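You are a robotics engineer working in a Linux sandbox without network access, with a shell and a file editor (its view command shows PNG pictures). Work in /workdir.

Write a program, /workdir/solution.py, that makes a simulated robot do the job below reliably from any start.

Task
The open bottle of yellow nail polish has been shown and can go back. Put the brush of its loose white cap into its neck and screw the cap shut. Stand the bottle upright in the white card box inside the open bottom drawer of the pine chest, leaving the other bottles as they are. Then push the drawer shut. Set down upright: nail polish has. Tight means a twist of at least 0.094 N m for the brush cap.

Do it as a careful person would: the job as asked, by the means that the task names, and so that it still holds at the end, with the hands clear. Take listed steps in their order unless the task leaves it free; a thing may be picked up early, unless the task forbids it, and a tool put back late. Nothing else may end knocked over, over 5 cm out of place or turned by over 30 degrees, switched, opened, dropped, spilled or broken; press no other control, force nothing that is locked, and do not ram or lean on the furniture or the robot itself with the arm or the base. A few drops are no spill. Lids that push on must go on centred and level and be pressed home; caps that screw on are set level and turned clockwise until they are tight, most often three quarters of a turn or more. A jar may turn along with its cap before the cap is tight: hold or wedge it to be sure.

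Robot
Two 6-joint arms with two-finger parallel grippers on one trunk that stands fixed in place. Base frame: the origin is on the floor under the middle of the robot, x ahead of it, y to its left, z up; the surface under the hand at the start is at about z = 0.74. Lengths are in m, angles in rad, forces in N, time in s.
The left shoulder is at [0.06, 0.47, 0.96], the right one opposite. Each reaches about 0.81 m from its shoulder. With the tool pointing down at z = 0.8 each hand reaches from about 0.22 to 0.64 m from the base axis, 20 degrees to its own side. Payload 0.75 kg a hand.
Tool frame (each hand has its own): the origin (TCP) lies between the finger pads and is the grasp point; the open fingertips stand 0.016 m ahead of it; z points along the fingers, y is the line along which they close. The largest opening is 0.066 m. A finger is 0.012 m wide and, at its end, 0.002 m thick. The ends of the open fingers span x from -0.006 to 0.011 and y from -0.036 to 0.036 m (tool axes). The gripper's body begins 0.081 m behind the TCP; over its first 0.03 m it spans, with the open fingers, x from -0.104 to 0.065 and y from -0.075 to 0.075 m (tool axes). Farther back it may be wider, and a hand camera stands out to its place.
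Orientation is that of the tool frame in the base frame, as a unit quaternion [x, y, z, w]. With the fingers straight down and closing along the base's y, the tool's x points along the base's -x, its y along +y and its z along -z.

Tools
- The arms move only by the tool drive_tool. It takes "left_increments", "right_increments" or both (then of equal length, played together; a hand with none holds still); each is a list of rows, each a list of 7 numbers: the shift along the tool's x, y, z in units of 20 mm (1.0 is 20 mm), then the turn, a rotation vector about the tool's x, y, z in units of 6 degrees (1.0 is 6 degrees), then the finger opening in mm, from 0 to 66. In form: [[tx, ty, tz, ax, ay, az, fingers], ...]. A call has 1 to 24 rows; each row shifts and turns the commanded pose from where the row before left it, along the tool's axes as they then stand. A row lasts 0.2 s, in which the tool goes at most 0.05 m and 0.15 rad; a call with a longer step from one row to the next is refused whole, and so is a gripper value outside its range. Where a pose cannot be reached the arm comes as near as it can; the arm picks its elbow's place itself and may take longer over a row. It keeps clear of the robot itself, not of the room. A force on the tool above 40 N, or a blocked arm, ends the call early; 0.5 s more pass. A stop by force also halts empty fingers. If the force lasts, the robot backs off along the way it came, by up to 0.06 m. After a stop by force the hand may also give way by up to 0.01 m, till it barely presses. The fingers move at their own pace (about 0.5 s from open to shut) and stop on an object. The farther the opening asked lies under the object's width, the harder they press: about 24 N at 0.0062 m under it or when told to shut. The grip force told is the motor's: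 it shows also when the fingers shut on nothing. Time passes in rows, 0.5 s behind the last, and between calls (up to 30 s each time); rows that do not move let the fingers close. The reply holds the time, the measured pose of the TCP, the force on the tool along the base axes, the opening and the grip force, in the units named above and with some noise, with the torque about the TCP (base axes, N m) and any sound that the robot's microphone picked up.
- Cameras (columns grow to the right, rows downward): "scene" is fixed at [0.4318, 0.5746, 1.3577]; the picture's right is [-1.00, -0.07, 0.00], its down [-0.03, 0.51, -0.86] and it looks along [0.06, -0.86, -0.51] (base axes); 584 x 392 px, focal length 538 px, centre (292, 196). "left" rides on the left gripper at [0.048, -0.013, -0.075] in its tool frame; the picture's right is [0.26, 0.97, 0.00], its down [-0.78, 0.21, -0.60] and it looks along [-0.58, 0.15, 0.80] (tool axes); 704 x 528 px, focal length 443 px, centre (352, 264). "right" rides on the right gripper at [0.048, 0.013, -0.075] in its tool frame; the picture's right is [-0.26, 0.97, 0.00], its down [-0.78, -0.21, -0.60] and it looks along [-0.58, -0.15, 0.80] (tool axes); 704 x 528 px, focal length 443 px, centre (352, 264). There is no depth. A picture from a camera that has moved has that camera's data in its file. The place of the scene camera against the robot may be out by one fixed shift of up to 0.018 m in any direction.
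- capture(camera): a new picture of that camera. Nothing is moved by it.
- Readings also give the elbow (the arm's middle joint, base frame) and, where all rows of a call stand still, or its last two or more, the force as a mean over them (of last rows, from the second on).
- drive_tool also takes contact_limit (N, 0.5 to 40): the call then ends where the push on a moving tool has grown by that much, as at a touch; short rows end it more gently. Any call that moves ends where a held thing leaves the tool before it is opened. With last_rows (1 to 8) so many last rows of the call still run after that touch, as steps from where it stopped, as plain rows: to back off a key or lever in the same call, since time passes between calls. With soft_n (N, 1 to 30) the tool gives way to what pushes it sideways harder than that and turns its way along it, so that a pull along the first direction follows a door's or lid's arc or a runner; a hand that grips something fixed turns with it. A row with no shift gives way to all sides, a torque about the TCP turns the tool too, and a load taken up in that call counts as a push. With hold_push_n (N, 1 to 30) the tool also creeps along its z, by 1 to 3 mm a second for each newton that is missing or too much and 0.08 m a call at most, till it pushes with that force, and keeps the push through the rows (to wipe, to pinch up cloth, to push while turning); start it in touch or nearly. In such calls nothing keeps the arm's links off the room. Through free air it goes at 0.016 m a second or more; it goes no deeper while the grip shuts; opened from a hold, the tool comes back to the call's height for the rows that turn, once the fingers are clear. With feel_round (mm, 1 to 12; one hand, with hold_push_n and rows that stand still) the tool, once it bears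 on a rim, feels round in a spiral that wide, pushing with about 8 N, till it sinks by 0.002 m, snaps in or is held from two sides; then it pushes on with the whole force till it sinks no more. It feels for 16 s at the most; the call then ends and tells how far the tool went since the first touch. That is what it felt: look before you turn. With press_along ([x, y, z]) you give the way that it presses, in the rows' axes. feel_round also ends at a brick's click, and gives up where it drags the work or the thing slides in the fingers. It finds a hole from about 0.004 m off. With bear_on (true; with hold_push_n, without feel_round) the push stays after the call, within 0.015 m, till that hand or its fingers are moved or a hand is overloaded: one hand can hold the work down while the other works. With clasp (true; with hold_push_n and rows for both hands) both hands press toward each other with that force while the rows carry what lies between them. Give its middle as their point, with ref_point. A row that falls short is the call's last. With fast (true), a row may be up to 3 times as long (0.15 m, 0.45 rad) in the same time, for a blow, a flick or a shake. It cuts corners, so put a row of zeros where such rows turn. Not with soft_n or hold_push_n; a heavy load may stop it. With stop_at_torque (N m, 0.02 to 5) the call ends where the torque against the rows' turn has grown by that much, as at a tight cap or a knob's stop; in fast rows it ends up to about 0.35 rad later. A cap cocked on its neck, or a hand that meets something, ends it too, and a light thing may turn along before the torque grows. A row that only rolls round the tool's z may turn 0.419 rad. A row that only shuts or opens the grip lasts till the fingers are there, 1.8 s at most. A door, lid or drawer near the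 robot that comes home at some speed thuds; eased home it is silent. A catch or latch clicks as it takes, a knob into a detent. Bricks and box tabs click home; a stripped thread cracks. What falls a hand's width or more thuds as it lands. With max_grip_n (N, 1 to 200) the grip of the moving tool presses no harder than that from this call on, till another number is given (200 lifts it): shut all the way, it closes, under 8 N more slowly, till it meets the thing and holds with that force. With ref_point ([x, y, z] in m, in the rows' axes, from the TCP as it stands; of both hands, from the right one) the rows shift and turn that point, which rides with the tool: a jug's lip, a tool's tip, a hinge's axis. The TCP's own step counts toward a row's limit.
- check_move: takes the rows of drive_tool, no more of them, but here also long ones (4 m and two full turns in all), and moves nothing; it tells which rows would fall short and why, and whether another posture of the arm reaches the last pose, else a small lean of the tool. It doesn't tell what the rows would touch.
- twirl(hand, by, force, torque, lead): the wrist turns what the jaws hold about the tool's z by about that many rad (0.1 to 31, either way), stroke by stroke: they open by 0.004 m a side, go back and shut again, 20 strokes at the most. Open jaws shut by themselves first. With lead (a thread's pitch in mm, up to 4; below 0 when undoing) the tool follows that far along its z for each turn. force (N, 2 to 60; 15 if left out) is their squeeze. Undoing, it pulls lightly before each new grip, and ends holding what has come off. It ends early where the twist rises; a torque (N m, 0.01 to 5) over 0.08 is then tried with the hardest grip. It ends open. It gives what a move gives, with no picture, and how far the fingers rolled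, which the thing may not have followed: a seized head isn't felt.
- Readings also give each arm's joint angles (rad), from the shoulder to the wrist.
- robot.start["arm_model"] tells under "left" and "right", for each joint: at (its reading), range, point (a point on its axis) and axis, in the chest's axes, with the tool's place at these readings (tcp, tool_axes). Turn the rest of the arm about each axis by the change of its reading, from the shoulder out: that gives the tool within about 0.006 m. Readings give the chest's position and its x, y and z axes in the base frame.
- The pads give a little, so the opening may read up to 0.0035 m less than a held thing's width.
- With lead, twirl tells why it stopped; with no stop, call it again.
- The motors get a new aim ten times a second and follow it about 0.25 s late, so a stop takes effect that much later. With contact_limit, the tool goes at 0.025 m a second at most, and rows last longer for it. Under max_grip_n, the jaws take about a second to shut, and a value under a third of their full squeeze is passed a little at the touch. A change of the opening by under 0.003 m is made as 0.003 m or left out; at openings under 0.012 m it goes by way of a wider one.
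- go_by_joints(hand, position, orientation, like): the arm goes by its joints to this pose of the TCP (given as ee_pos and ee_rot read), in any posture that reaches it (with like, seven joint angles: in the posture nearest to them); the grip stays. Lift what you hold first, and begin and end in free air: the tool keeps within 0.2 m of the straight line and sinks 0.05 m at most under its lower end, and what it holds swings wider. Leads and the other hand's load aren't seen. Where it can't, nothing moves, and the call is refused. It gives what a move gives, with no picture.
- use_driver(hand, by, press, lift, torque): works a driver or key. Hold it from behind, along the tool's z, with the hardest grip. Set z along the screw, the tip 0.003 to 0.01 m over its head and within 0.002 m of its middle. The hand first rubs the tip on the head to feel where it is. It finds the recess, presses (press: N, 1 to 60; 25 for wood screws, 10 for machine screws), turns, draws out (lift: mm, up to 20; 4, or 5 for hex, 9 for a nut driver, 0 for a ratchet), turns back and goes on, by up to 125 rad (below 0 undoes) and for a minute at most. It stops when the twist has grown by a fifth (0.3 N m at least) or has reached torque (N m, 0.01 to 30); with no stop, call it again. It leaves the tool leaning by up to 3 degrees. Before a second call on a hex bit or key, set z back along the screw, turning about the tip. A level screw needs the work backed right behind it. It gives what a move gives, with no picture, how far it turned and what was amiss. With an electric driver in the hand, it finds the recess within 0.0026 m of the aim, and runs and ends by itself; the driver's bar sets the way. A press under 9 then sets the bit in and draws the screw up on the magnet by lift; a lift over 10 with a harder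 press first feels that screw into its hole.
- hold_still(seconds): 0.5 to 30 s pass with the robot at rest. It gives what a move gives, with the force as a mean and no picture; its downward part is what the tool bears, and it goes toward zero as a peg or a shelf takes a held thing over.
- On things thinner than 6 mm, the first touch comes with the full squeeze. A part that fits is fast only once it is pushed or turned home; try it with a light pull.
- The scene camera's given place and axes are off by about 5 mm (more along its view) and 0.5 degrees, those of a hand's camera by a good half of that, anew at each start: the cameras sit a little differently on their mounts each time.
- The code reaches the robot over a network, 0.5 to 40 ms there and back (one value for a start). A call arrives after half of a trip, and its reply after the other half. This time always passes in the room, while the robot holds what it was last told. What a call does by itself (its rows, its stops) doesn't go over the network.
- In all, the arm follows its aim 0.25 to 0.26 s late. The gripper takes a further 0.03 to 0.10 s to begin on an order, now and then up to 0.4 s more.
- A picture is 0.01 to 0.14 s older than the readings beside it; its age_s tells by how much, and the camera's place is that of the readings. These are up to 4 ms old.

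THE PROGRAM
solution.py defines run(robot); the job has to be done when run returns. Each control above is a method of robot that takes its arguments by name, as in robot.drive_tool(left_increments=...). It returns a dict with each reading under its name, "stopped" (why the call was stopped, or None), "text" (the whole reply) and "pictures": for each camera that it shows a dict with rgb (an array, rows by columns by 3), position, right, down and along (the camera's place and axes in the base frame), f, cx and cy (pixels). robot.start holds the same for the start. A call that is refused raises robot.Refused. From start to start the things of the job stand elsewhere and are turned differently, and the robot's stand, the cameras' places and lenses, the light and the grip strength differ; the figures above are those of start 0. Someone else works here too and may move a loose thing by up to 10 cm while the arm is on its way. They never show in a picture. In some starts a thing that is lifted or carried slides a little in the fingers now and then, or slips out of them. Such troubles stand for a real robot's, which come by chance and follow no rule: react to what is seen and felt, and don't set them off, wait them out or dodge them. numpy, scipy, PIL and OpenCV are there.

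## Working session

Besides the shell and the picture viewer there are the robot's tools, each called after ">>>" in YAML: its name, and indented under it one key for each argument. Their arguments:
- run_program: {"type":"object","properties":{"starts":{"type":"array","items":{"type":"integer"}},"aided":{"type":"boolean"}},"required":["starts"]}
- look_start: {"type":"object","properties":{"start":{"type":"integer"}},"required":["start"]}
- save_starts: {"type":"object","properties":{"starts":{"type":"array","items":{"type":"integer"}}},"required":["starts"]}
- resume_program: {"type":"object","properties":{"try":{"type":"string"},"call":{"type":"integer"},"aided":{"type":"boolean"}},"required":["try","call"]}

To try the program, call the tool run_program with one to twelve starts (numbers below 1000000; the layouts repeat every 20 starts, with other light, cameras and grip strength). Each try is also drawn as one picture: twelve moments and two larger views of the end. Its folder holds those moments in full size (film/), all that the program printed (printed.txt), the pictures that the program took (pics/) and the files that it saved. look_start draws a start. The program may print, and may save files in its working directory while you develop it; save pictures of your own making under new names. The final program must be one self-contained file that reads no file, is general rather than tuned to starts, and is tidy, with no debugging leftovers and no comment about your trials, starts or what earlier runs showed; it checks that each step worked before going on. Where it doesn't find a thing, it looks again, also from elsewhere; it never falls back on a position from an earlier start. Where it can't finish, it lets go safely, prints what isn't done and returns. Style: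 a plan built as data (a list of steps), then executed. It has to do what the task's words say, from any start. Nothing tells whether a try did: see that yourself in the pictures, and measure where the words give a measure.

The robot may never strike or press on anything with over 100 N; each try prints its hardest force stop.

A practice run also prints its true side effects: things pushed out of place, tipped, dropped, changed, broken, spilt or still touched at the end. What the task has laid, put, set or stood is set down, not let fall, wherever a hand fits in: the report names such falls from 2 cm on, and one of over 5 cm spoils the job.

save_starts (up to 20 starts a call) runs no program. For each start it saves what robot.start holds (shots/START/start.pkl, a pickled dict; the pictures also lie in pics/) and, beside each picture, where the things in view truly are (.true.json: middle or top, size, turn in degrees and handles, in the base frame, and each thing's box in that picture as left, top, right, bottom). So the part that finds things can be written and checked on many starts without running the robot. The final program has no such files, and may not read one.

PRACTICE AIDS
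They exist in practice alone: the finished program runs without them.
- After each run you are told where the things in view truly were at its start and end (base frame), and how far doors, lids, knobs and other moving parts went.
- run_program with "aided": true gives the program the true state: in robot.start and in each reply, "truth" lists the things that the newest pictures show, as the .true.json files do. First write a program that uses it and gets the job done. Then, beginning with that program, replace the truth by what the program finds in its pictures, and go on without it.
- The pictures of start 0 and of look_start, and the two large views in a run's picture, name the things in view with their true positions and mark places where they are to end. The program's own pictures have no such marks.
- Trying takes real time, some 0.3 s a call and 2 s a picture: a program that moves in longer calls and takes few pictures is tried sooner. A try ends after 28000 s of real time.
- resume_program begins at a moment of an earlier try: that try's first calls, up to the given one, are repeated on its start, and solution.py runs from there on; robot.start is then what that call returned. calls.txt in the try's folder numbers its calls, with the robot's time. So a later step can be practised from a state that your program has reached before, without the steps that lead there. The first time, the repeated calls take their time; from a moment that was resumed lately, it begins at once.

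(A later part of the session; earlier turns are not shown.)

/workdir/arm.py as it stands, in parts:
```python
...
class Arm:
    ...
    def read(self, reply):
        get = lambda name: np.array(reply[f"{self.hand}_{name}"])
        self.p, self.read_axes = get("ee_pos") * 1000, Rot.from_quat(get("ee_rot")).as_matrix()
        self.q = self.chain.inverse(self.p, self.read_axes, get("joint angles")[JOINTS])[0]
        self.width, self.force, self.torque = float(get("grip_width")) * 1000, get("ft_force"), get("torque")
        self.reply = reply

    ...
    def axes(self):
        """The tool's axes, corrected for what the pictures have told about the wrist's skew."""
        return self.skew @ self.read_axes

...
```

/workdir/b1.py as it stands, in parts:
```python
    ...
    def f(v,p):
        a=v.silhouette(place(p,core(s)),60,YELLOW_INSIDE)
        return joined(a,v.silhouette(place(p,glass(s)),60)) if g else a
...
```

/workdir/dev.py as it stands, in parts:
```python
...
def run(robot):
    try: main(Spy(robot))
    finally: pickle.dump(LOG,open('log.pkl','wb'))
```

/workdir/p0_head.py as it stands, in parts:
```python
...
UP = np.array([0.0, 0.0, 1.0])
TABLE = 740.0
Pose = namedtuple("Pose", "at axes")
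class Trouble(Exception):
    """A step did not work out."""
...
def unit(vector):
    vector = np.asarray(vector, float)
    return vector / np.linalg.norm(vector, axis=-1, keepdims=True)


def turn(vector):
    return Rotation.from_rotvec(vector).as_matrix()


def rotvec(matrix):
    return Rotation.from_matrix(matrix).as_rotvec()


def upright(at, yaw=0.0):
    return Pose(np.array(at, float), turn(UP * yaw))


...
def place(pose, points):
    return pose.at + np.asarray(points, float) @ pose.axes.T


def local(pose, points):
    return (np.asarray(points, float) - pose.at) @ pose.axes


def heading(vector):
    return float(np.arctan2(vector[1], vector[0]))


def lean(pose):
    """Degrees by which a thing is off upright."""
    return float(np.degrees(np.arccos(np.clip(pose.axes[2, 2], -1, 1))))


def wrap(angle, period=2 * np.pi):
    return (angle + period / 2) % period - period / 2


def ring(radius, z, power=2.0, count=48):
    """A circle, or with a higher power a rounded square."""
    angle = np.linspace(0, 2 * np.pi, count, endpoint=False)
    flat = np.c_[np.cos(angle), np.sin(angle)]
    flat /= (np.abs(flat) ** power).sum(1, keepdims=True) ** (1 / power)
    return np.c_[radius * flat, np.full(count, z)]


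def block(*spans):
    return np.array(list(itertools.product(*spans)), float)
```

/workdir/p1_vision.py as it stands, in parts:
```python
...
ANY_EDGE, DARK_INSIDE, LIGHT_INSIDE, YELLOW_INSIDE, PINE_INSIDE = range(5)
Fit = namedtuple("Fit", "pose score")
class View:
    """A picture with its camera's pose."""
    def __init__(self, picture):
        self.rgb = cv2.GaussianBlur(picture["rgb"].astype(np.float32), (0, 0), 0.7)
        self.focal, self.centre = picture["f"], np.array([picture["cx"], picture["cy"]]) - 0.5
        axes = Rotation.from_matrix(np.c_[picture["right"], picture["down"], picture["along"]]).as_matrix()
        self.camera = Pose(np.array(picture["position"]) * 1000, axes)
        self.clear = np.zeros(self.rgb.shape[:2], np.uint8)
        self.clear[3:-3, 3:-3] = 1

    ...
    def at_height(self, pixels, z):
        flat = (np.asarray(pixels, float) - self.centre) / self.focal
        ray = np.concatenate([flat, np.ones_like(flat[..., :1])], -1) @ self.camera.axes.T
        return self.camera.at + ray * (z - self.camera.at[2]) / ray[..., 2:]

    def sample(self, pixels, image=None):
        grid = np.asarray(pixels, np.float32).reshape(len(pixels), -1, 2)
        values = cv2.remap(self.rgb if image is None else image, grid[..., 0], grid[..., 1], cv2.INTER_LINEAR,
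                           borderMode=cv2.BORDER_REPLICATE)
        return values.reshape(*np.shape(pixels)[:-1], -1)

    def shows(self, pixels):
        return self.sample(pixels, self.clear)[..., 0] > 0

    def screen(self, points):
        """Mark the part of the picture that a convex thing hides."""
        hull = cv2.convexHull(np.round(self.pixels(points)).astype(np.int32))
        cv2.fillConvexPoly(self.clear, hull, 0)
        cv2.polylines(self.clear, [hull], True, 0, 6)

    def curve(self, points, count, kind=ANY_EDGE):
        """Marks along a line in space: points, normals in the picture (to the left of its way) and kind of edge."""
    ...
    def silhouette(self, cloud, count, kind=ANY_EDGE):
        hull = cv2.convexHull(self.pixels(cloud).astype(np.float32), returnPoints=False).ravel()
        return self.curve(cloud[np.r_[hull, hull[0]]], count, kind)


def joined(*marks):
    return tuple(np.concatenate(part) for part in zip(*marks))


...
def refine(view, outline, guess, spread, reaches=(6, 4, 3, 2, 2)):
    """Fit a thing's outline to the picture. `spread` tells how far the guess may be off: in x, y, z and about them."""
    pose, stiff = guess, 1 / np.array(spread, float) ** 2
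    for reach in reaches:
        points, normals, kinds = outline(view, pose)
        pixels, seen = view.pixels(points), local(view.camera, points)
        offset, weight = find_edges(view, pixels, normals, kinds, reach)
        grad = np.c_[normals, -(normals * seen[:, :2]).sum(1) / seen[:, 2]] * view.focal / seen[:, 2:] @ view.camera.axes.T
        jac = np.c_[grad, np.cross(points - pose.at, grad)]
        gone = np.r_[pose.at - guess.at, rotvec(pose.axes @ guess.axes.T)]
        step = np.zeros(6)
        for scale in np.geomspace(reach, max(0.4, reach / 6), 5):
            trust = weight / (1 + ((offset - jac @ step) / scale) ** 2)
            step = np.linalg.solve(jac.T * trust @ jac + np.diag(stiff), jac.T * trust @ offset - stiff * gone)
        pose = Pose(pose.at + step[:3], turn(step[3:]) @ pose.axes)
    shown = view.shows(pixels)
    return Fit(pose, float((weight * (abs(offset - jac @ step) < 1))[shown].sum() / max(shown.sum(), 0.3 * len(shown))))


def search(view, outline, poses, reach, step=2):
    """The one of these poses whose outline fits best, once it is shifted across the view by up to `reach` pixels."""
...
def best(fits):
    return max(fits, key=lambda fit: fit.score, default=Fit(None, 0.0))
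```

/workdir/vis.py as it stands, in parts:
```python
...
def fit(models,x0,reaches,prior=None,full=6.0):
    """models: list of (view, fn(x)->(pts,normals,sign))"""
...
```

```bash
cd /workdir && mv arm.py vis.py b1.py c1.py c2.py c3.py old/ 2>/dev/null; cp dev.py old/dev_old.py
cat > p2_things.py <<'EOF'


def spot(view, outline, guesses, slack, tilt=0.05, twist=0.1):
    """Fit a thing that is within `slack` of one of the guesses, `tilt` off their upright and `twist` off their turn."""
    ray = guesses[0].at - view.camera.at
    depth = np.linalg.norm(ray)
    reach, stride = slack * view.focal / depth, depth ** 2 / (6 * view.focal)
    step, deeper = max(2, reach / 10), stride * np.arange(-int(slack / stride), slack / stride + 1e-6)
    pose = search(view, outline, [Pose(guess.at + unit(ray) * d, guess.axes) for guess in guesses for d in deeper], reach, step)
    return refine(view, outline, pose, [slack, slack, slack, tilt, tilt, twist], (max(6, 2 * step), 4, 3, 2, 2))


# ---------------------------------------------------------------- the things, and how they look

# The pose of the cap is at the middle of its top, that of the bottle at the middle of its foot, that of the box at the
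# middle of its rim, and that of the drawer at the middle of its front's upper outer edge, with x into the chest.
CAP_LENGTH, NECK_HEIGHT, LOOSE_HEIGHT, SHUT_HEIGHT = 58.4, 50.0, 70.2, 67.4
BOX_DEPTH, BOX_HALF, FRONT_TOP = 34.0, np.array([30.2, 98.6]), TABLE + 186
CAP = np.vstack([ring(8.42, 0), ring(8.5, -26.8)])
BRUSH = np.vstack([ring(2.4, -26.8), ring(2.4, -CAP_LENGTH)])
POLISH = np.vstack([ring(half, z, 3.94) for half, z in
                    ((7.39, 7.8), (7.99, 9.8), (10.05, 20.2), (10.33, 29.6), (9.82, 32.5), (9.17, 34.3))])
GLASS = np.vstack([ring(12.9, 0.3, 6.55), ring(12.18, 35.9, 6.55)])
FRONT = block([0, 17.3], [-170, 170], [-148, 0])


def finger_clouds(opening):
    """Corners of the two fingers in the tool's frame."""
    corners = np.array([[8.2, 0, 16], [-1.65, 0, 16], [8.2, 1.83, 16], [-1.65, 1.83, 16],
                        [20, 0, -44], [20, 27.7, -44], [-19.3, 4.8, -34], [-19.3, 23, -34]])
    return [(corners + [0, opening / 2, 0]) * [1, side, 1] for side in (-1, 1)]


def fingertips_outline(opening):
    edge = np.array([[12.11, 10.44, -4], [8.2, 1.83, 16], [8.2, 0, 16], [-1.65, 0, 16], [-8.72, 1.91, -4]])
    edges = [((edge + [0, opening / 2, 0]) * [1, side, 1])[::side] for side in (-1, 1)]
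    return lambda view, tool: joined(*[view.curve(place(tool, edge), 44, DARK_INSIDE) for edge in edges])


def cap_outline(view, pose):
    cloud = place(pose, CAP)
    return joined(view.silhouette(cloud, 72), view.curve(cloud[np.r_[:48, 0]], 36))


def bottle_outline(view, pose):
    return joined(view.silhouette(place(pose, POLISH), 60, YELLOW_INSIDE), view.silhouette(place(pose, GLASS), 60))


def front_outline(view, pose):
    return view.silhouette(place(pose, FRONT), 120, PINE_INSIDE)


def box_outline(view, pose):
    corners = np.array([[-1, -1, 0], [-1, 1, 0], [1, 1, 0], [1, -1, 0], [-1, -1, 0]])
    return joined(view.curve(place(pose, corners * [*BOX_HALF, 0]), 70, LIGHT_INSIDE),
                  view.curve(place(pose, corners[::-1] * [*BOX_HALF - 2.1, 0]), 70, LIGHT_INSIDE))


def quarter_turns(pose):
    """The turns to try for the square bottle."""
    return [Pose(pose.at, pose.axes @ turn(UP * yaw)) for yaw in np.radians(np.arange(0, 90, 10))]


def white(rgb):
    return rgb.min(-1)


def yellow(rgb):
    red, green, blue = np.moveaxis(rgb, -1, 0)
    return (green - blue - 1.5 * abs(red - green)) / (green + 20)


def patches(view, colour, z, front, count=5):
    """The most marked small patches of a colour on the table before the robot."""
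    grid = np.stack(np.meshgrid(np.arange(140, 560, 2.0), np.arange(-320, 260, 2.0), [z]), -1)[:, :, 0]
    pixels, beside = view.pixels(grid), local(front, grid)
    level = ndimage.gaussian_filter(colour(view.sample(pixels)), 1.5)
    level -= ndimage.grey_opening(level, 19)
    level = ndimage.gaussian_filter(level, 2) * view.shows(pixels) * ((beside[..., 0] < 0) | (abs(beside[..., 1]) > 170))
    peaks = (level == ndimage.maximum_filter(level, 13)) & (level > 0)
    return grid[peaks][np.argsort(-level[peaks])[:count]]


def on_table(view, fit, height):
    """Of a thing seen from afar the direction is surer than the distance."""
    if fit.pose is None or abs(fit.pose.at[2] - TABLE - height) > 30:
        return Fit(None, 0.0)
    return Fit(upright(view.at_height(view.pixels(fit.pose.at), TABLE + height), heading(fit.pose.axes[:, 0])), fit.score)


def find_cap(view, front):
    return best(on_table(view, spot(view, cap_outline, [upright(at + UP * 12)], 10, 0.03), CAP_LENGTH)
                for at in patches(view, white, TABLE + CAP_LENGTH - 12, front))


def find_bottle(view, front):
    return best(on_table(view, spot(view, bottle_outline, quarter_turns(upright(at - UP * 24)), 10, 0.03), 0)
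                for at in patches(view, yellow, TABLE + 24, front, 2))


def find_front(view):
    poses = [upright([x, y, FRONT_TOP], yaw) for x, y, yaw in block(range(360, 600, 20), range(-400, -90, 25), (-0.08, 0, 0.08))]
    return spot_front(view, search(view, front_outline, poses, 12, 4))


def spot_front(view, guess):
    return refine(view, front_outline, guess, [20, 20, 10, 0.05, 0.05, 0.1], (20, 14, 10, 6, 4, 3, 2))


def find_box(view, front):
    poses = [Pose(place(front, [x, y, -90]), front.axes @ turn(UP * yaw))
             for x, y, yaw in block((60, 85), range(-60, 61, 20), np.arange(-0.18, 0.19, 0.03))]
    return refine(view, box_outline, search(view, box_outline, poses, 20), [10, 10, 6, 0.01, 0.01, 0.05], (4, 3, 3, 2, 2))


def free_place(view, box):
    """The middle of the longest bare stretch of the box's floor, in the box's frame, and the stretch's length."""
    along = np.arange(8 - BOX_HALF[1], BOX_HALF[1] - 8, 1.0)
    grid = np.stack(np.meshgrid(np.arange(-16, 17, 1.0), along, [-BOX_DEPTH]), -1)[:, :, 0]
    floor = np.log(view.sample(view.pixels(place(box, grid))) + 30)
    busy = np.abs(ndimage.gaussian_filter(floor, (1, 1, 0)) - ndimage.gaussian_filter(floor, (4, 4, 0)))[:, 3:-3].max((1, 2))
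    room = ndimage.distance_transform_edt(np.r_[False, busy < 0.08, False])[1:-1]
    return np.array([0, along[np.argmax(room)], -BOX_DEPTH]), 2 * room.max()
EOF
cat > off.py <<'EOF'
# offline helpers
import pickle,json,sys
for f in('p0_head.py','p1_vision.py','p2_things.py'): exec(open('/workdir/'+f).read())
np.set_printoptions(precision=2,suppress=True,linewidth=200)
def load(run,tags=(),screen=True):
    out=[]
    for e in pickle.load(open(f'/workdir/runs/{run}/log.pkl','rb')):
        if not tags or any(e['tag'].startswith(t) for t in tags):
            if isinstance(e['pic']['rgb'],bytes): e['pic']['rgb']=cv2.imdecode(np.frombuffer(e['pic']['rgb'],np.uint8),1)
            v=View(e['pic']);v.camera=Pose(e['pos'],e['axes']);v.tag=e['tag'];v.truth=e['truth'];v.tool=Pose(e['tcp'],e['tool']);v.width=e['width'];v.e=e;v.raw=e['pic']['rgb'];v.run=run
            if screen:
                for c in finger_clouds(v.width): v.screen(place(v.tool,c))
            out.append(v)
    return out
EOF
sed -n '/^def truth/,$p' <<'EOF' >> off.py
def truth(T,name):
    o=[o for o in T or [] if o['name']==name and 'centre' in o and o['centre'][0]<450e-3 and abs(o['centre'][1])<0.3]
    return o[0] if o else None
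def draw(view,ptsets,box=None,zoom=4,text=''):
    if box is None: allp=np.vstack(ptsets);box=np.r_[allp.min(0)-12,allp.max(0)+12].astype(int)
    x0,y0,x1,y1=box; x0=int(np.clip(x0,0,690));y0=int(np.clip(y0,0,510));x1=max(x1,x0+10);y1=max(y1,y0+10)
    im=cv2.resize(view.raw[y0:y1,x0:x1],None,fx=zoom,fy=zoom,interpolation=cv2.INTER_CUBIC if zoom>=1 else cv2.INTER_AREA).copy()
    for P,col in zip(ptsets,[(255,0,0),(0,255,0),(0,80,255),(255,0,255)]*9):
        for p in np.clip(P,-3000,3000): cv2.circle(im,(int(((p[0]-x0+.5)*zoom-.5)*8),int(((p[1]-y0+.5)*zoom-.5)*8)),6,col,-1,cv2.LINE_AA,3)
    cv2.putText(im,text,(2,12),0,0.45,(0,0,0),3);cv2.putText(im,text,(2,12),0,0.45,(255,255,0),1)
    return im
def sheet(ims,fn='/workdir/v/a.png',W=1600):
    rows=[];cur=[];w=0
    for im in ims:
        if w+im.shape[1]>W and cur: rows.append(cur);cur=[];w=0
        cur.append(im);w+=im.shape[1]
    rows.append(cur)
    out=np.zeros((sum(max(i.shape[0] for i in r) for r in rows),max(W,max(i.shape[1] for i in ims)),3),np.uint8);y=0
    for r in rows:
        x=0
        for i in r: out[y:y+i.shape[0],x:x+i.shape[1]]=i;x+=i.shape[1]
        y+=max(i.shape[0] for i in r)
    cv2.imwrite(fn,out[...,::-1])
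EOF
cat > c4.py <<'EOF'
from off import *
import time
ims=[]
for run in['018_start4','018_start0','018_start10','018_start2']:
    s=int(run.split('start')[1]);T=json.load(open(f'shots/{s}/pics/000_scene.true.json'))['things'];k=np.array([o for o in T if o['name']=='bottom drawer'][0]['handles'][0])*1000
    v=load(run,['calibrate'],False)[0];o=fingertips_outline(v.width);f=refine(v,o,v.tool,[9,9,9,1e-5,1e-5,1e-5],(30,20,10,5,3,2));print('cal',local(f.pose,v.camera.at),f.score,load(run,['T2'])[0].e['cam'])
    t=time.time();v=load(run,['D1'])[0];F=find_front(v);print(run,'front',F.pose.at-k,np.degrees(rotvec(F.pose.axes)),F.score,time.time()-t)
    t=time.time();v=load(run,['B1'])[0];F=spot_front(v,F.pose);v.screen(place(F.pose,FRONT));B=find_box(v,F.pose);print(' box',F.score,local(F.pose,B.pose.at),np.degrees(rotvec(F.pose.axes.T@B.pose.axes)),B.score,free_place(v,B.pose),time.time()-t)
    for v in load(run,['T1','T2','D1','b.']):
        t=time.time();c=find_cap(v,F.pose);b=find_bottle(v,F.pose);tc=truth(v.truth,'brush cap');tb=truth(v.truth,'nail polish bottle')
        print('  ',v.tag,'cap %.2f'%c.score,c.pose and c.pose.at,tc and tc['centre'],'bottle %.2f'%b.score,b.pose and (b.pose.at,round(np.degrees(heading(b.pose.axes[:,0]))%90)),tb and (tb['centre'],tb['yaw']%90),'%.1f'%(time.time()-t))
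EOF
python c4.py
```

```text
cal [  56.6    16.47 -114.09] 0.09891576116735284 [ 44.84  12.58 -74.63]
018_start4 front [22.04  0.51 53.13] [-0.68  0.62 -0.17] 0.9559078640407986 0.33567047119140625
 box 0.9158191215701219 [ 59.18  42.8  -87.46] [ 0.23 -0.08 -3.07] 0.86380615234375 (array([  0. ,  17.4, -34. ]), np.float64(102.0)) 1.0632450580596924
   T1.1 cap 0.97 [328.8  -55.99 798.4 ] [0.33, -0.05, 0.769] bottle 0.87 (array([229.34, -74.22, 740.  ]), 55) ([0.231, -0.069, 0.765], 56.0) 0.1
   T2.3 cap 0.97 [329.5  -52.49 798.4 ] [0.33, -0.05, 0.769] bottle 0.88 (array([230.14, -70.81, 740.  ]), 54) ([0.231, -0.069, 0.765], 56.0) 0.1
   D1.4 cap 0.93 [328.01 -53.26 798.4 ] None bottle 0.92 (array([228.65, -69.08, 740.  ]), 45) ([0.231, -0.069, 0.765], 56.0) 0.1
   b.10 cap 0.98 [329.09 -53.41 798.4 ] [0.33, -0.05, 0.769] bottle 0.83 (array([230.24, -72.17, 740.  ]), 56) ([0.231, -0.069, 0.765], 56.0) 0.1
cal [ 44.5   11.96 -73.11] 0.21075593341480603 [ 47.66  15.75 -79.23]
018_start0 front [31.07  2.11 58.38] [ 0.55 -2.   -1.46] 0.9585946682280144 0.33909130096435547
 box 0.8890462602887835 [ 58.88  49.33 -92.23] [ 0.37 -0.03 -3.06] 0.9082920619419643 (array([  0. ,  17.4, -34. ]), np.float64(102.0)) 1.0567677021026611
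   T1.1 cap 0.99 [342.52   8.35 798.4 ] [0.33, 0.0, 0.769] bottle 0.94 (array([313.23, -25.82, 740.  ]), 8) ([0.3, -0.036, 0.765], 10.0) 0.1
   T2.3 cap 0.99 [334.23  11.7  798.4 ] [0.33, 0.0, 0.769] bottle 0.87 (array([303.79, -23.24, 740.  ]), 7) ([0.3, -0.036, 0.765], 10.0) 0.1
   D1.4 cap 0.87 [348.73   7.88 798.4 ] None bottle 0.97 (array([318.9 , -27.01, 740.  ]), 11) ([0.3, -0.036, 0.765], 10.0) 0.1
   b.10 cap 0.99 [332.25  11.48 798.4 ] [0.33, 0.0, 0.769] bottle 0.90 (array([302.28, -22.58, 740.  ]), 7) ([0.3, -0.036, 0.765], 10.0) 0.1
cal [ 50.47   8.02 -76.35] 0.17784053629094904 [ 47.7   13.95 -72.05]
018_start10 front [21.71 -1.5  57.06] [-0.2   0.18 -0.11] 0.952663220857319 0.33827972412109375
 box 0.7793682294014173 [ 61.52  52.12 -90.16] [-1.54 -0.31 -2.51] 0.8285714285714286 (array([  0. ,  16.4, -34. ]), np.float64(102.0)) 1.0437908172607422
   T1.1 cap 0.97 [279.55  -0.18 798.4 ] [0.28, 0.0, 0.769] bottle 0.89 (array([351.61,   4.37, 740.  ]), 17) ([0.351, 0.004, 0.765], 18.0) 0.1
   T2.3 cap 0.98 [279.56  -2.75 798.4 ] [0.28, 0.0, 0.769] bottle 0.86 (array([350.61,   1.43, 740.  ]), 17) ([0.351, 0.004, 0.765], 18.0) 0.1
   D1.4 cap 0.95 [278.78   0.68 798.4 ] None bottle 0.87 (array([350.4,   6.5, 740. ]), 15) ([0.351, 0.004, 0.765], 18.0) 0.1
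   b.10 cap 0.98 [279.63  -1.97 798.4 ] [0.28, 0.0, 0.769] bottle 0.93 (array([350.07,   4.8 , 740.  ]), 19) ([0.351, 0.004, 0.765], 18.0) 0.1
cal [ 48.42   8.16 -67.65] 0.1271754503250122 [ 49.8   12.6  -74.98]
018_start2 front [33.81  0.11 55.25] [-1.03 -2.9  -0.23] 0.9806514739990234 0.33260679244995117
 box 0.7812919145748939 [ 62.12  55.58 -94.15] [-0.6  -0.23 -2.64] 0.8743762425013951 (array([  0. ,  18.4, -34. ]), np.float64(100.0)) 1.034593105316162
   T1.1 cap 0.99 [293.18  59.66 798.4 ] None bottle 0.70 (array([290.85, 102.14, 740.  ]), 36) ([0.275, 0.09, 0.765], 34.0) 0.1
   T2.3 cap 1.00 [285.59  59.26 798.4 ] [0.28, 0.05, 0.769] bottle 0.64 (array([282.68, 102.31, 740.  ]), 36) ([0.275, 0.09, 0.765], 34.0) 0.1
   D1.4 cap 1.00 [301.61  36.27 798.4 ] None bottle 0.76 (array([298.94,  76.32, 740.  ]), 33) ([0.275, 0.09, 0.765], 34.0) 0.1
```

```bash
cd /workdir && sed -i 's/\[1, side, 1\])\[::side\] for side/[1, side, 1])[::-side] for side/' p2_things.py && python c4.py | grep cal
cat > p3_arm.py <<'EOF'


# ---------------------------------------------------------------- the arms

JOINTS = [0, 1, 3, 4, 5, 6]
ROLL = np.array([0, 0, 0, 0, 0, 1.0])
GRIP_FORCE, WIDE_OPEN = 24, 66.0


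class Stopped(Trouble):
    """The robot ended a move early."""


class Chain:
    """Kinematics of one arm."""

    def __init__(self, start, hand):
        model, origin = start["arm_model"][hand], np.array(start["chest position"]) * 1000
        self.rest, self.axes = np.array(model["at"])[JOINTS], unit(np.array(model["axis"])[JOINTS])
        self.points = np.array(model["point"])[JOINTS] * 1000 + origin
        self.low, self.high = np.array(model["range"])[JOINTS].T
        self.tool = Pose(np.array(model["tcp"]) * 1000 + origin, Rotation.from_matrix(np.transpose(model["tool_axes"])).as_matrix())

    def forward(self, q):
        """The tool's pose and its Jacobian."""
        link, axes, points = upright([0, 0, 0]), [], []
        for axis, point, step in zip(self.axes, self.points, turn(self.axes * (q - self.rest)[:, None])):
            axes.append(link.axes @ axis)
            points.append(place(link, point))
            link = Pose(place(link, point - step @ point), link.axes @ step)
        tool = compose(link, self.tool)
        return tool, np.vstack([np.cross(axes, tool.at - points).T, np.transpose(axes)])

    def inverse(self, goal, q):
        """The joint angles near `q` for a pose, and by how much they miss it."""
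        weight = np.array([1, 1, 1, 200, 200, 200.0])
        for _ in range(40):
            tool, jac = self.forward(q)
            miss, jac = difference(goal, tool) * weight, jac * weight[:, None]
            if abs(miss).max() < 0.01:
                break
            step = np.linalg.solve(jac.T @ jac + np.eye(6), jac.T @ miss)
            q = np.clip(q + step * min(1, 0.3 / abs(step).max()), self.low, self.high)
        return q, np.linalg.norm(miss)


class Arm:
    """One arm. A joint moves only once its command leads it enough to beat its friction; the leads are learnt and fed forward.

    `skew` turns the tool's axes as they are read into those that the pictures show.
    """

    LEAD = np.array([[-3.5, 3.5], [-32, 6], [-10, 10], [-6, 6], [-7, 4], [-5, 5]]) * 1e-3
    PLAY = np.array([2.2, 12, 6.5, 4.5, 4, 6]) * 1e-3
    RISK = np.array([0.15, 0.5, 0.25, 0.2, 0.15, 0.2]) ** 2
    STIFFNESS = np.array([150, 150, 150, 20, 20, 10]) * 1e3

    def __init__(self, robot, hand):
        self.robot, self.hand, self.chain = robot, hand, Chain(robot.start, hand)
        self.skew, self.lead, self.aim, self.opening = np.eye(3), self.LEAD.copy(), None, WIDE_OPEN
        self.read(robot.start)
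        camera = View(robot.start["pictures"][hand]).camera
        self.lens = Pose(local(self.tool, camera.at), self.chain.tool.axes.T @ camera.axes)

    def read(self, reply):
        at, axes, angles, width, force, torque = (np.array(reply[f"{self.hand}_{name}"]) for name in
                                                  ("ee_pos", "ee_rot", "joint angles", "grip_width", "ft_force", "torque"))
        self.reading = Pose(at * 1000, Rotation.from_quat(axes).as_matrix())
        self.q = self.chain.inverse(self.reading, angles[JOINTS])[0]
        self.width, self.force, self.torque = float(width) * 1000, force, torque
        if reply.get("stopped"):
            self.aim = None
            raise Stopped(f"the {self.hand} hand was stopped: {reply['stopped']}")

    @property
    def tool(self):
        return Pose(self.reading.at, self.skew @ self.reading.axes)

    @property
    def yaw(self):
        return heading(self.tool.axes[:, 1]) - np.pi / 2

    def bearing(self, at):
        return heading(at - self.chain.points[0])

    def distance(self, at):
        return np.hypot(*(at - self.chain.points[0])[:2])

    def resting(self, q):
        """The command that holds the joints at `q`."""
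        return q + self.lead.mean(1)

    def pushing(self, q, force):
        """The command that holds the joints at `q` while the tool pushes with this force."""
        return self.resting(q) + self.chain.forward(q)[1][:3].T @ force / self.STIFFNESS

    def swing(self, q):
        """Go to these joint angles in one move, which also makes the commanded pose known."""
        aim = self.chain.forward(self.resting(q))[0]
        reply = self.robot.go_by_joints(hand=self.hand, position=(aim.at / 1000).tolist(), like=np.insert(q, 2, 0.0).tolist(),
                                        orientation=Rotation.from_matrix(aim.axes).as_quat().tolist())
        self.aim = aim
        self.read(reply)

    def drive(self, rows, **options):
        for i in range(0, len(rows), 24):
            increments = [[*np.ravel(row).tolist(), self.opening] for row in rows[i:i + 24]]
            self.read(self.robot.drive_tool(**{f"{self.hand}_increments": increments}, **options))

    def send(self, commands):
        """Command these joint angles one after another."""
        if self.aim is None:
            self.swing(self.q)
        rows = []
        for q in commands:
            start, self.aim = self.aim, self.chain.forward(q)[0]
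            shift, spin = local(start, self.aim.at), rotvec(start.axes.T @ self.aim.axes)
            count = int(max(np.linalg.norm(shift) / 45, np.linalg.norm(spin) / 0.145)) + 1
            rows += [np.array([shift @ turn(spin * i / count) / 20, np.degrees(spin) / 6]) / count for i in range(count)]
        self.drive(rows)

    def fingers(self, opening):
        self.opening = float(opening)
        self.drive(np.zeros((3, 6)), max_grip_n=GRIP_FORCE)

    def solve(self, goal, like=None):
        """Joint angles for a pose. Where it is too far off, the fingers lean outward as little as will do."""
        bearing, axes = self.bearing(goal.at), self.skew.T @ goal.axes
        fresh = np.array([bearing, 0.5, 1.2, 0, 1.4, wrap(bearing - heading(axes[:, 1]) + np.pi / 2)])
        for tilt in np.arange(0, 0.6, 0.025):
            leaning = Pose(goal.at, turn(tilt * np.array([np.sin(bearing), -np.cos(bearing), 0])) @ axes)
            for seed in (self.q, fresh) if like is None else (np.array(like, float),):
                q, miss = self.chain.inverse(leaning, seed)
                if miss < 0.3 and q[2] > 0.5:
                    return q
        raise Trouble(f"the {self.hand} hand does not reach {np.round(goal.at)}")

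    def glide(self, goal, pace=25):
        """Go along a straight line, `pace` mm a row."""
        start, q0, q1 = self.reading.at, self.q, self.solve(goal)
        count = int(max(np.linalg.norm(goal.at - start) / pace, abs(q1 - q0).max() / 0.13)) + 1
        path = [q0]
        for part in np.arange(1, count + 1) / count:
            q = q0 + (q1 - q0) * part
            path.append(self.chain.inverse(Pose(start + (goal.at - start) * part, self.chain.forward(q)[0].axes), q)[0])
        steps = np.diff(path, axis=0)
        commands = [q + self.lead_for(step * count) for q, step in zip(path, [steps[0], *steps])]
        self.send(commands + commands[-1:] * 2 + [self.resting(q1)])
        self.learn(np.where(abs(steps[-1]) > 0.002, steps[-1], 0), 0.5 * np.clip(q1 - self.q, -self.PLAY, self.PLAY))

    def shift(self, by, pace=25):
        self.glide(Pose(self.tool.at + by, self.tool.axes), pace)

    def roll(self, q, angle, force=(0, 0, 0)):
        """Turn the wrist alone, from the joint angles `q` on; clockwise is positive."""
        path = q + np.linspace(0, angle, int(abs(angle) / 0.14) + 2)[:, None] * ROLL
        self.send([self.pushing(step, np.array(force, float)) for step in [*path, path[-1]]])
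        return path[-1]

    def lead_for(self, step):
        return np.where(abs(step) > 0.001, self.lead[range(6), (step > 0).astype(int)], self.lead.mean(1))

    def learn(self, step, change):
        self.lead[range(6), (step > 0).astype(int)] += (step != 0) * change
        self.lead = np.clip(self.lead, self.LEAD - 2 * self.PLAY[:, None], self.LEAD + 2 * self.PLAY[:, None])

    def settle(self, goal, across=0.5, along=1.5, degrees=0.7):
        """Nudge as few joints as will do, until the tool is within these bounds of the pose."""
        goal = self.chain.forward(self.solve(goal))[0]
        weight = 1 / np.r_[across, across, along, np.radians([degrees, degrees, 3 * degrees])]
        for _ in range(12):
            miss = difference(goal, self.reading) * weight
            if max(np.hypot(*miss[:2]), abs(miss[2]), np.hypot(*miss[3:5]), abs(miss[5])) < 1:
                return
            q, jac, choices = self.q, self.chain.forward(self.q)[1] * weight[:, None], []
            for used in block(*[(0, 1)] * 6)[1:]:
                step = used * np.linalg.lstsq(jac * used, miss, rcond=1e-4)[0]
                choices.append((((jac @ step - miss) ** 2).sum() / 4 + self.RISK @ used, step))
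            step = min(choices, key=lambda choice: choice[0])[1]
            self.send([q + step + self.lead_for(np.sign(step))] * 3 + [self.resting(q + step)])
            short = q + step - self.q
            harder = np.sign(step) * (0.2 * self.PLAY + np.minimum(abs(step), 0.4 * self.PLAY))
            self.learn(step, np.where(short * step > 0.7 * step ** 2, harder, 0.6 * np.clip(short, -self.PLAY, self.PLAY)))

    def move(self, goal, pace=10, **bounds):
        if np.linalg.norm(goal.at - self.tool.at) > 6:
            self.glide(goal, pace)
        self.settle(goal, **bounds)

    def look(self):
        self.read(self.robot.hold_still(seconds=0.5))
        view = View(self.robot.capture(camera=self.hand)["pictures"][self.hand])
        view.tool = Pose(self.tool.at, self.skew @ view.camera.axes @ self.lens.axes.T)
        view.camera = compose(view.tool, self.lens)
        return view

    def beyond_fingers(self, view):
        for cloud in finger_clouds(self.width):
            view.screen(place(view.tool, cloud))
        return view

    def correct(self, rotation, pose):
        """Add to the skew; gives a pose that has just been seen as it is then."""
        self.skew = rotation @ self.skew
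        return Pose(self.tool.at + rotation @ (pose.at - self.tool.at), rotation @ pose.axes)

    def level(self, pose):
        """Learn the skew from a thing that stands upright."""
        return self.correct(righting(pose), pose)
EOF
python - <<'EOF'
s=open('/workdir/p0_head.py').read()
s=s.replace('''def heading(vector):''','''def compose(pose, inner):
    return Pose(place(pose, inner.at), pose.axes @ inner.axes)


def relative(pose, other):
    return Pose(local(pose, other.at), pose.axes.T @ other.axes)


def difference(pose, other):
    return np.r_[pose.at - other.at, rotvec(pose.axes @ other.axes.T)]


def righting(pose):
    """The least turn that makes a thing upright."""
    axis = np.cross(pose.axes[:, 2], UP)
    return turn(axis / np.sinc(np.radians(lean(pose)) / np.pi))


def heading(vector):''')
open('/workdir/p0_head.py','w').write(s)
s=open('/workdir/p1_vision.py').read()
s=s.replace("gone = np.r_[pose.at - guess.at, rotvec(pose.axes @ guess.axes.T)]\n        step = np.zeros(6)","gone, step = difference(pose, guess), np.zeros(6)")
s=s.replace('''        self.clear = np.zeros''','''        self.tool = None
        self.clear = np.zeros''')
open('/workdir/p1_vision.py','w').write(s)
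EOF
```

```text
cal [ 44.86  12.58 -74.62] 0.806123820218173 [ 44.84  12.58 -74.63]
cal [ 47.67  15.74 -79.33] 0.9064334522594105 [ 47.66  15.75 -79.23]
cal [ 47.71  13.94 -72.16] 0.8877442099831321 [ 47.7   13.95 -72.05]
cal [ 49.81  12.61 -75.04] 0.8327842192216353 [ 49.8   12.6  -74.98]
```

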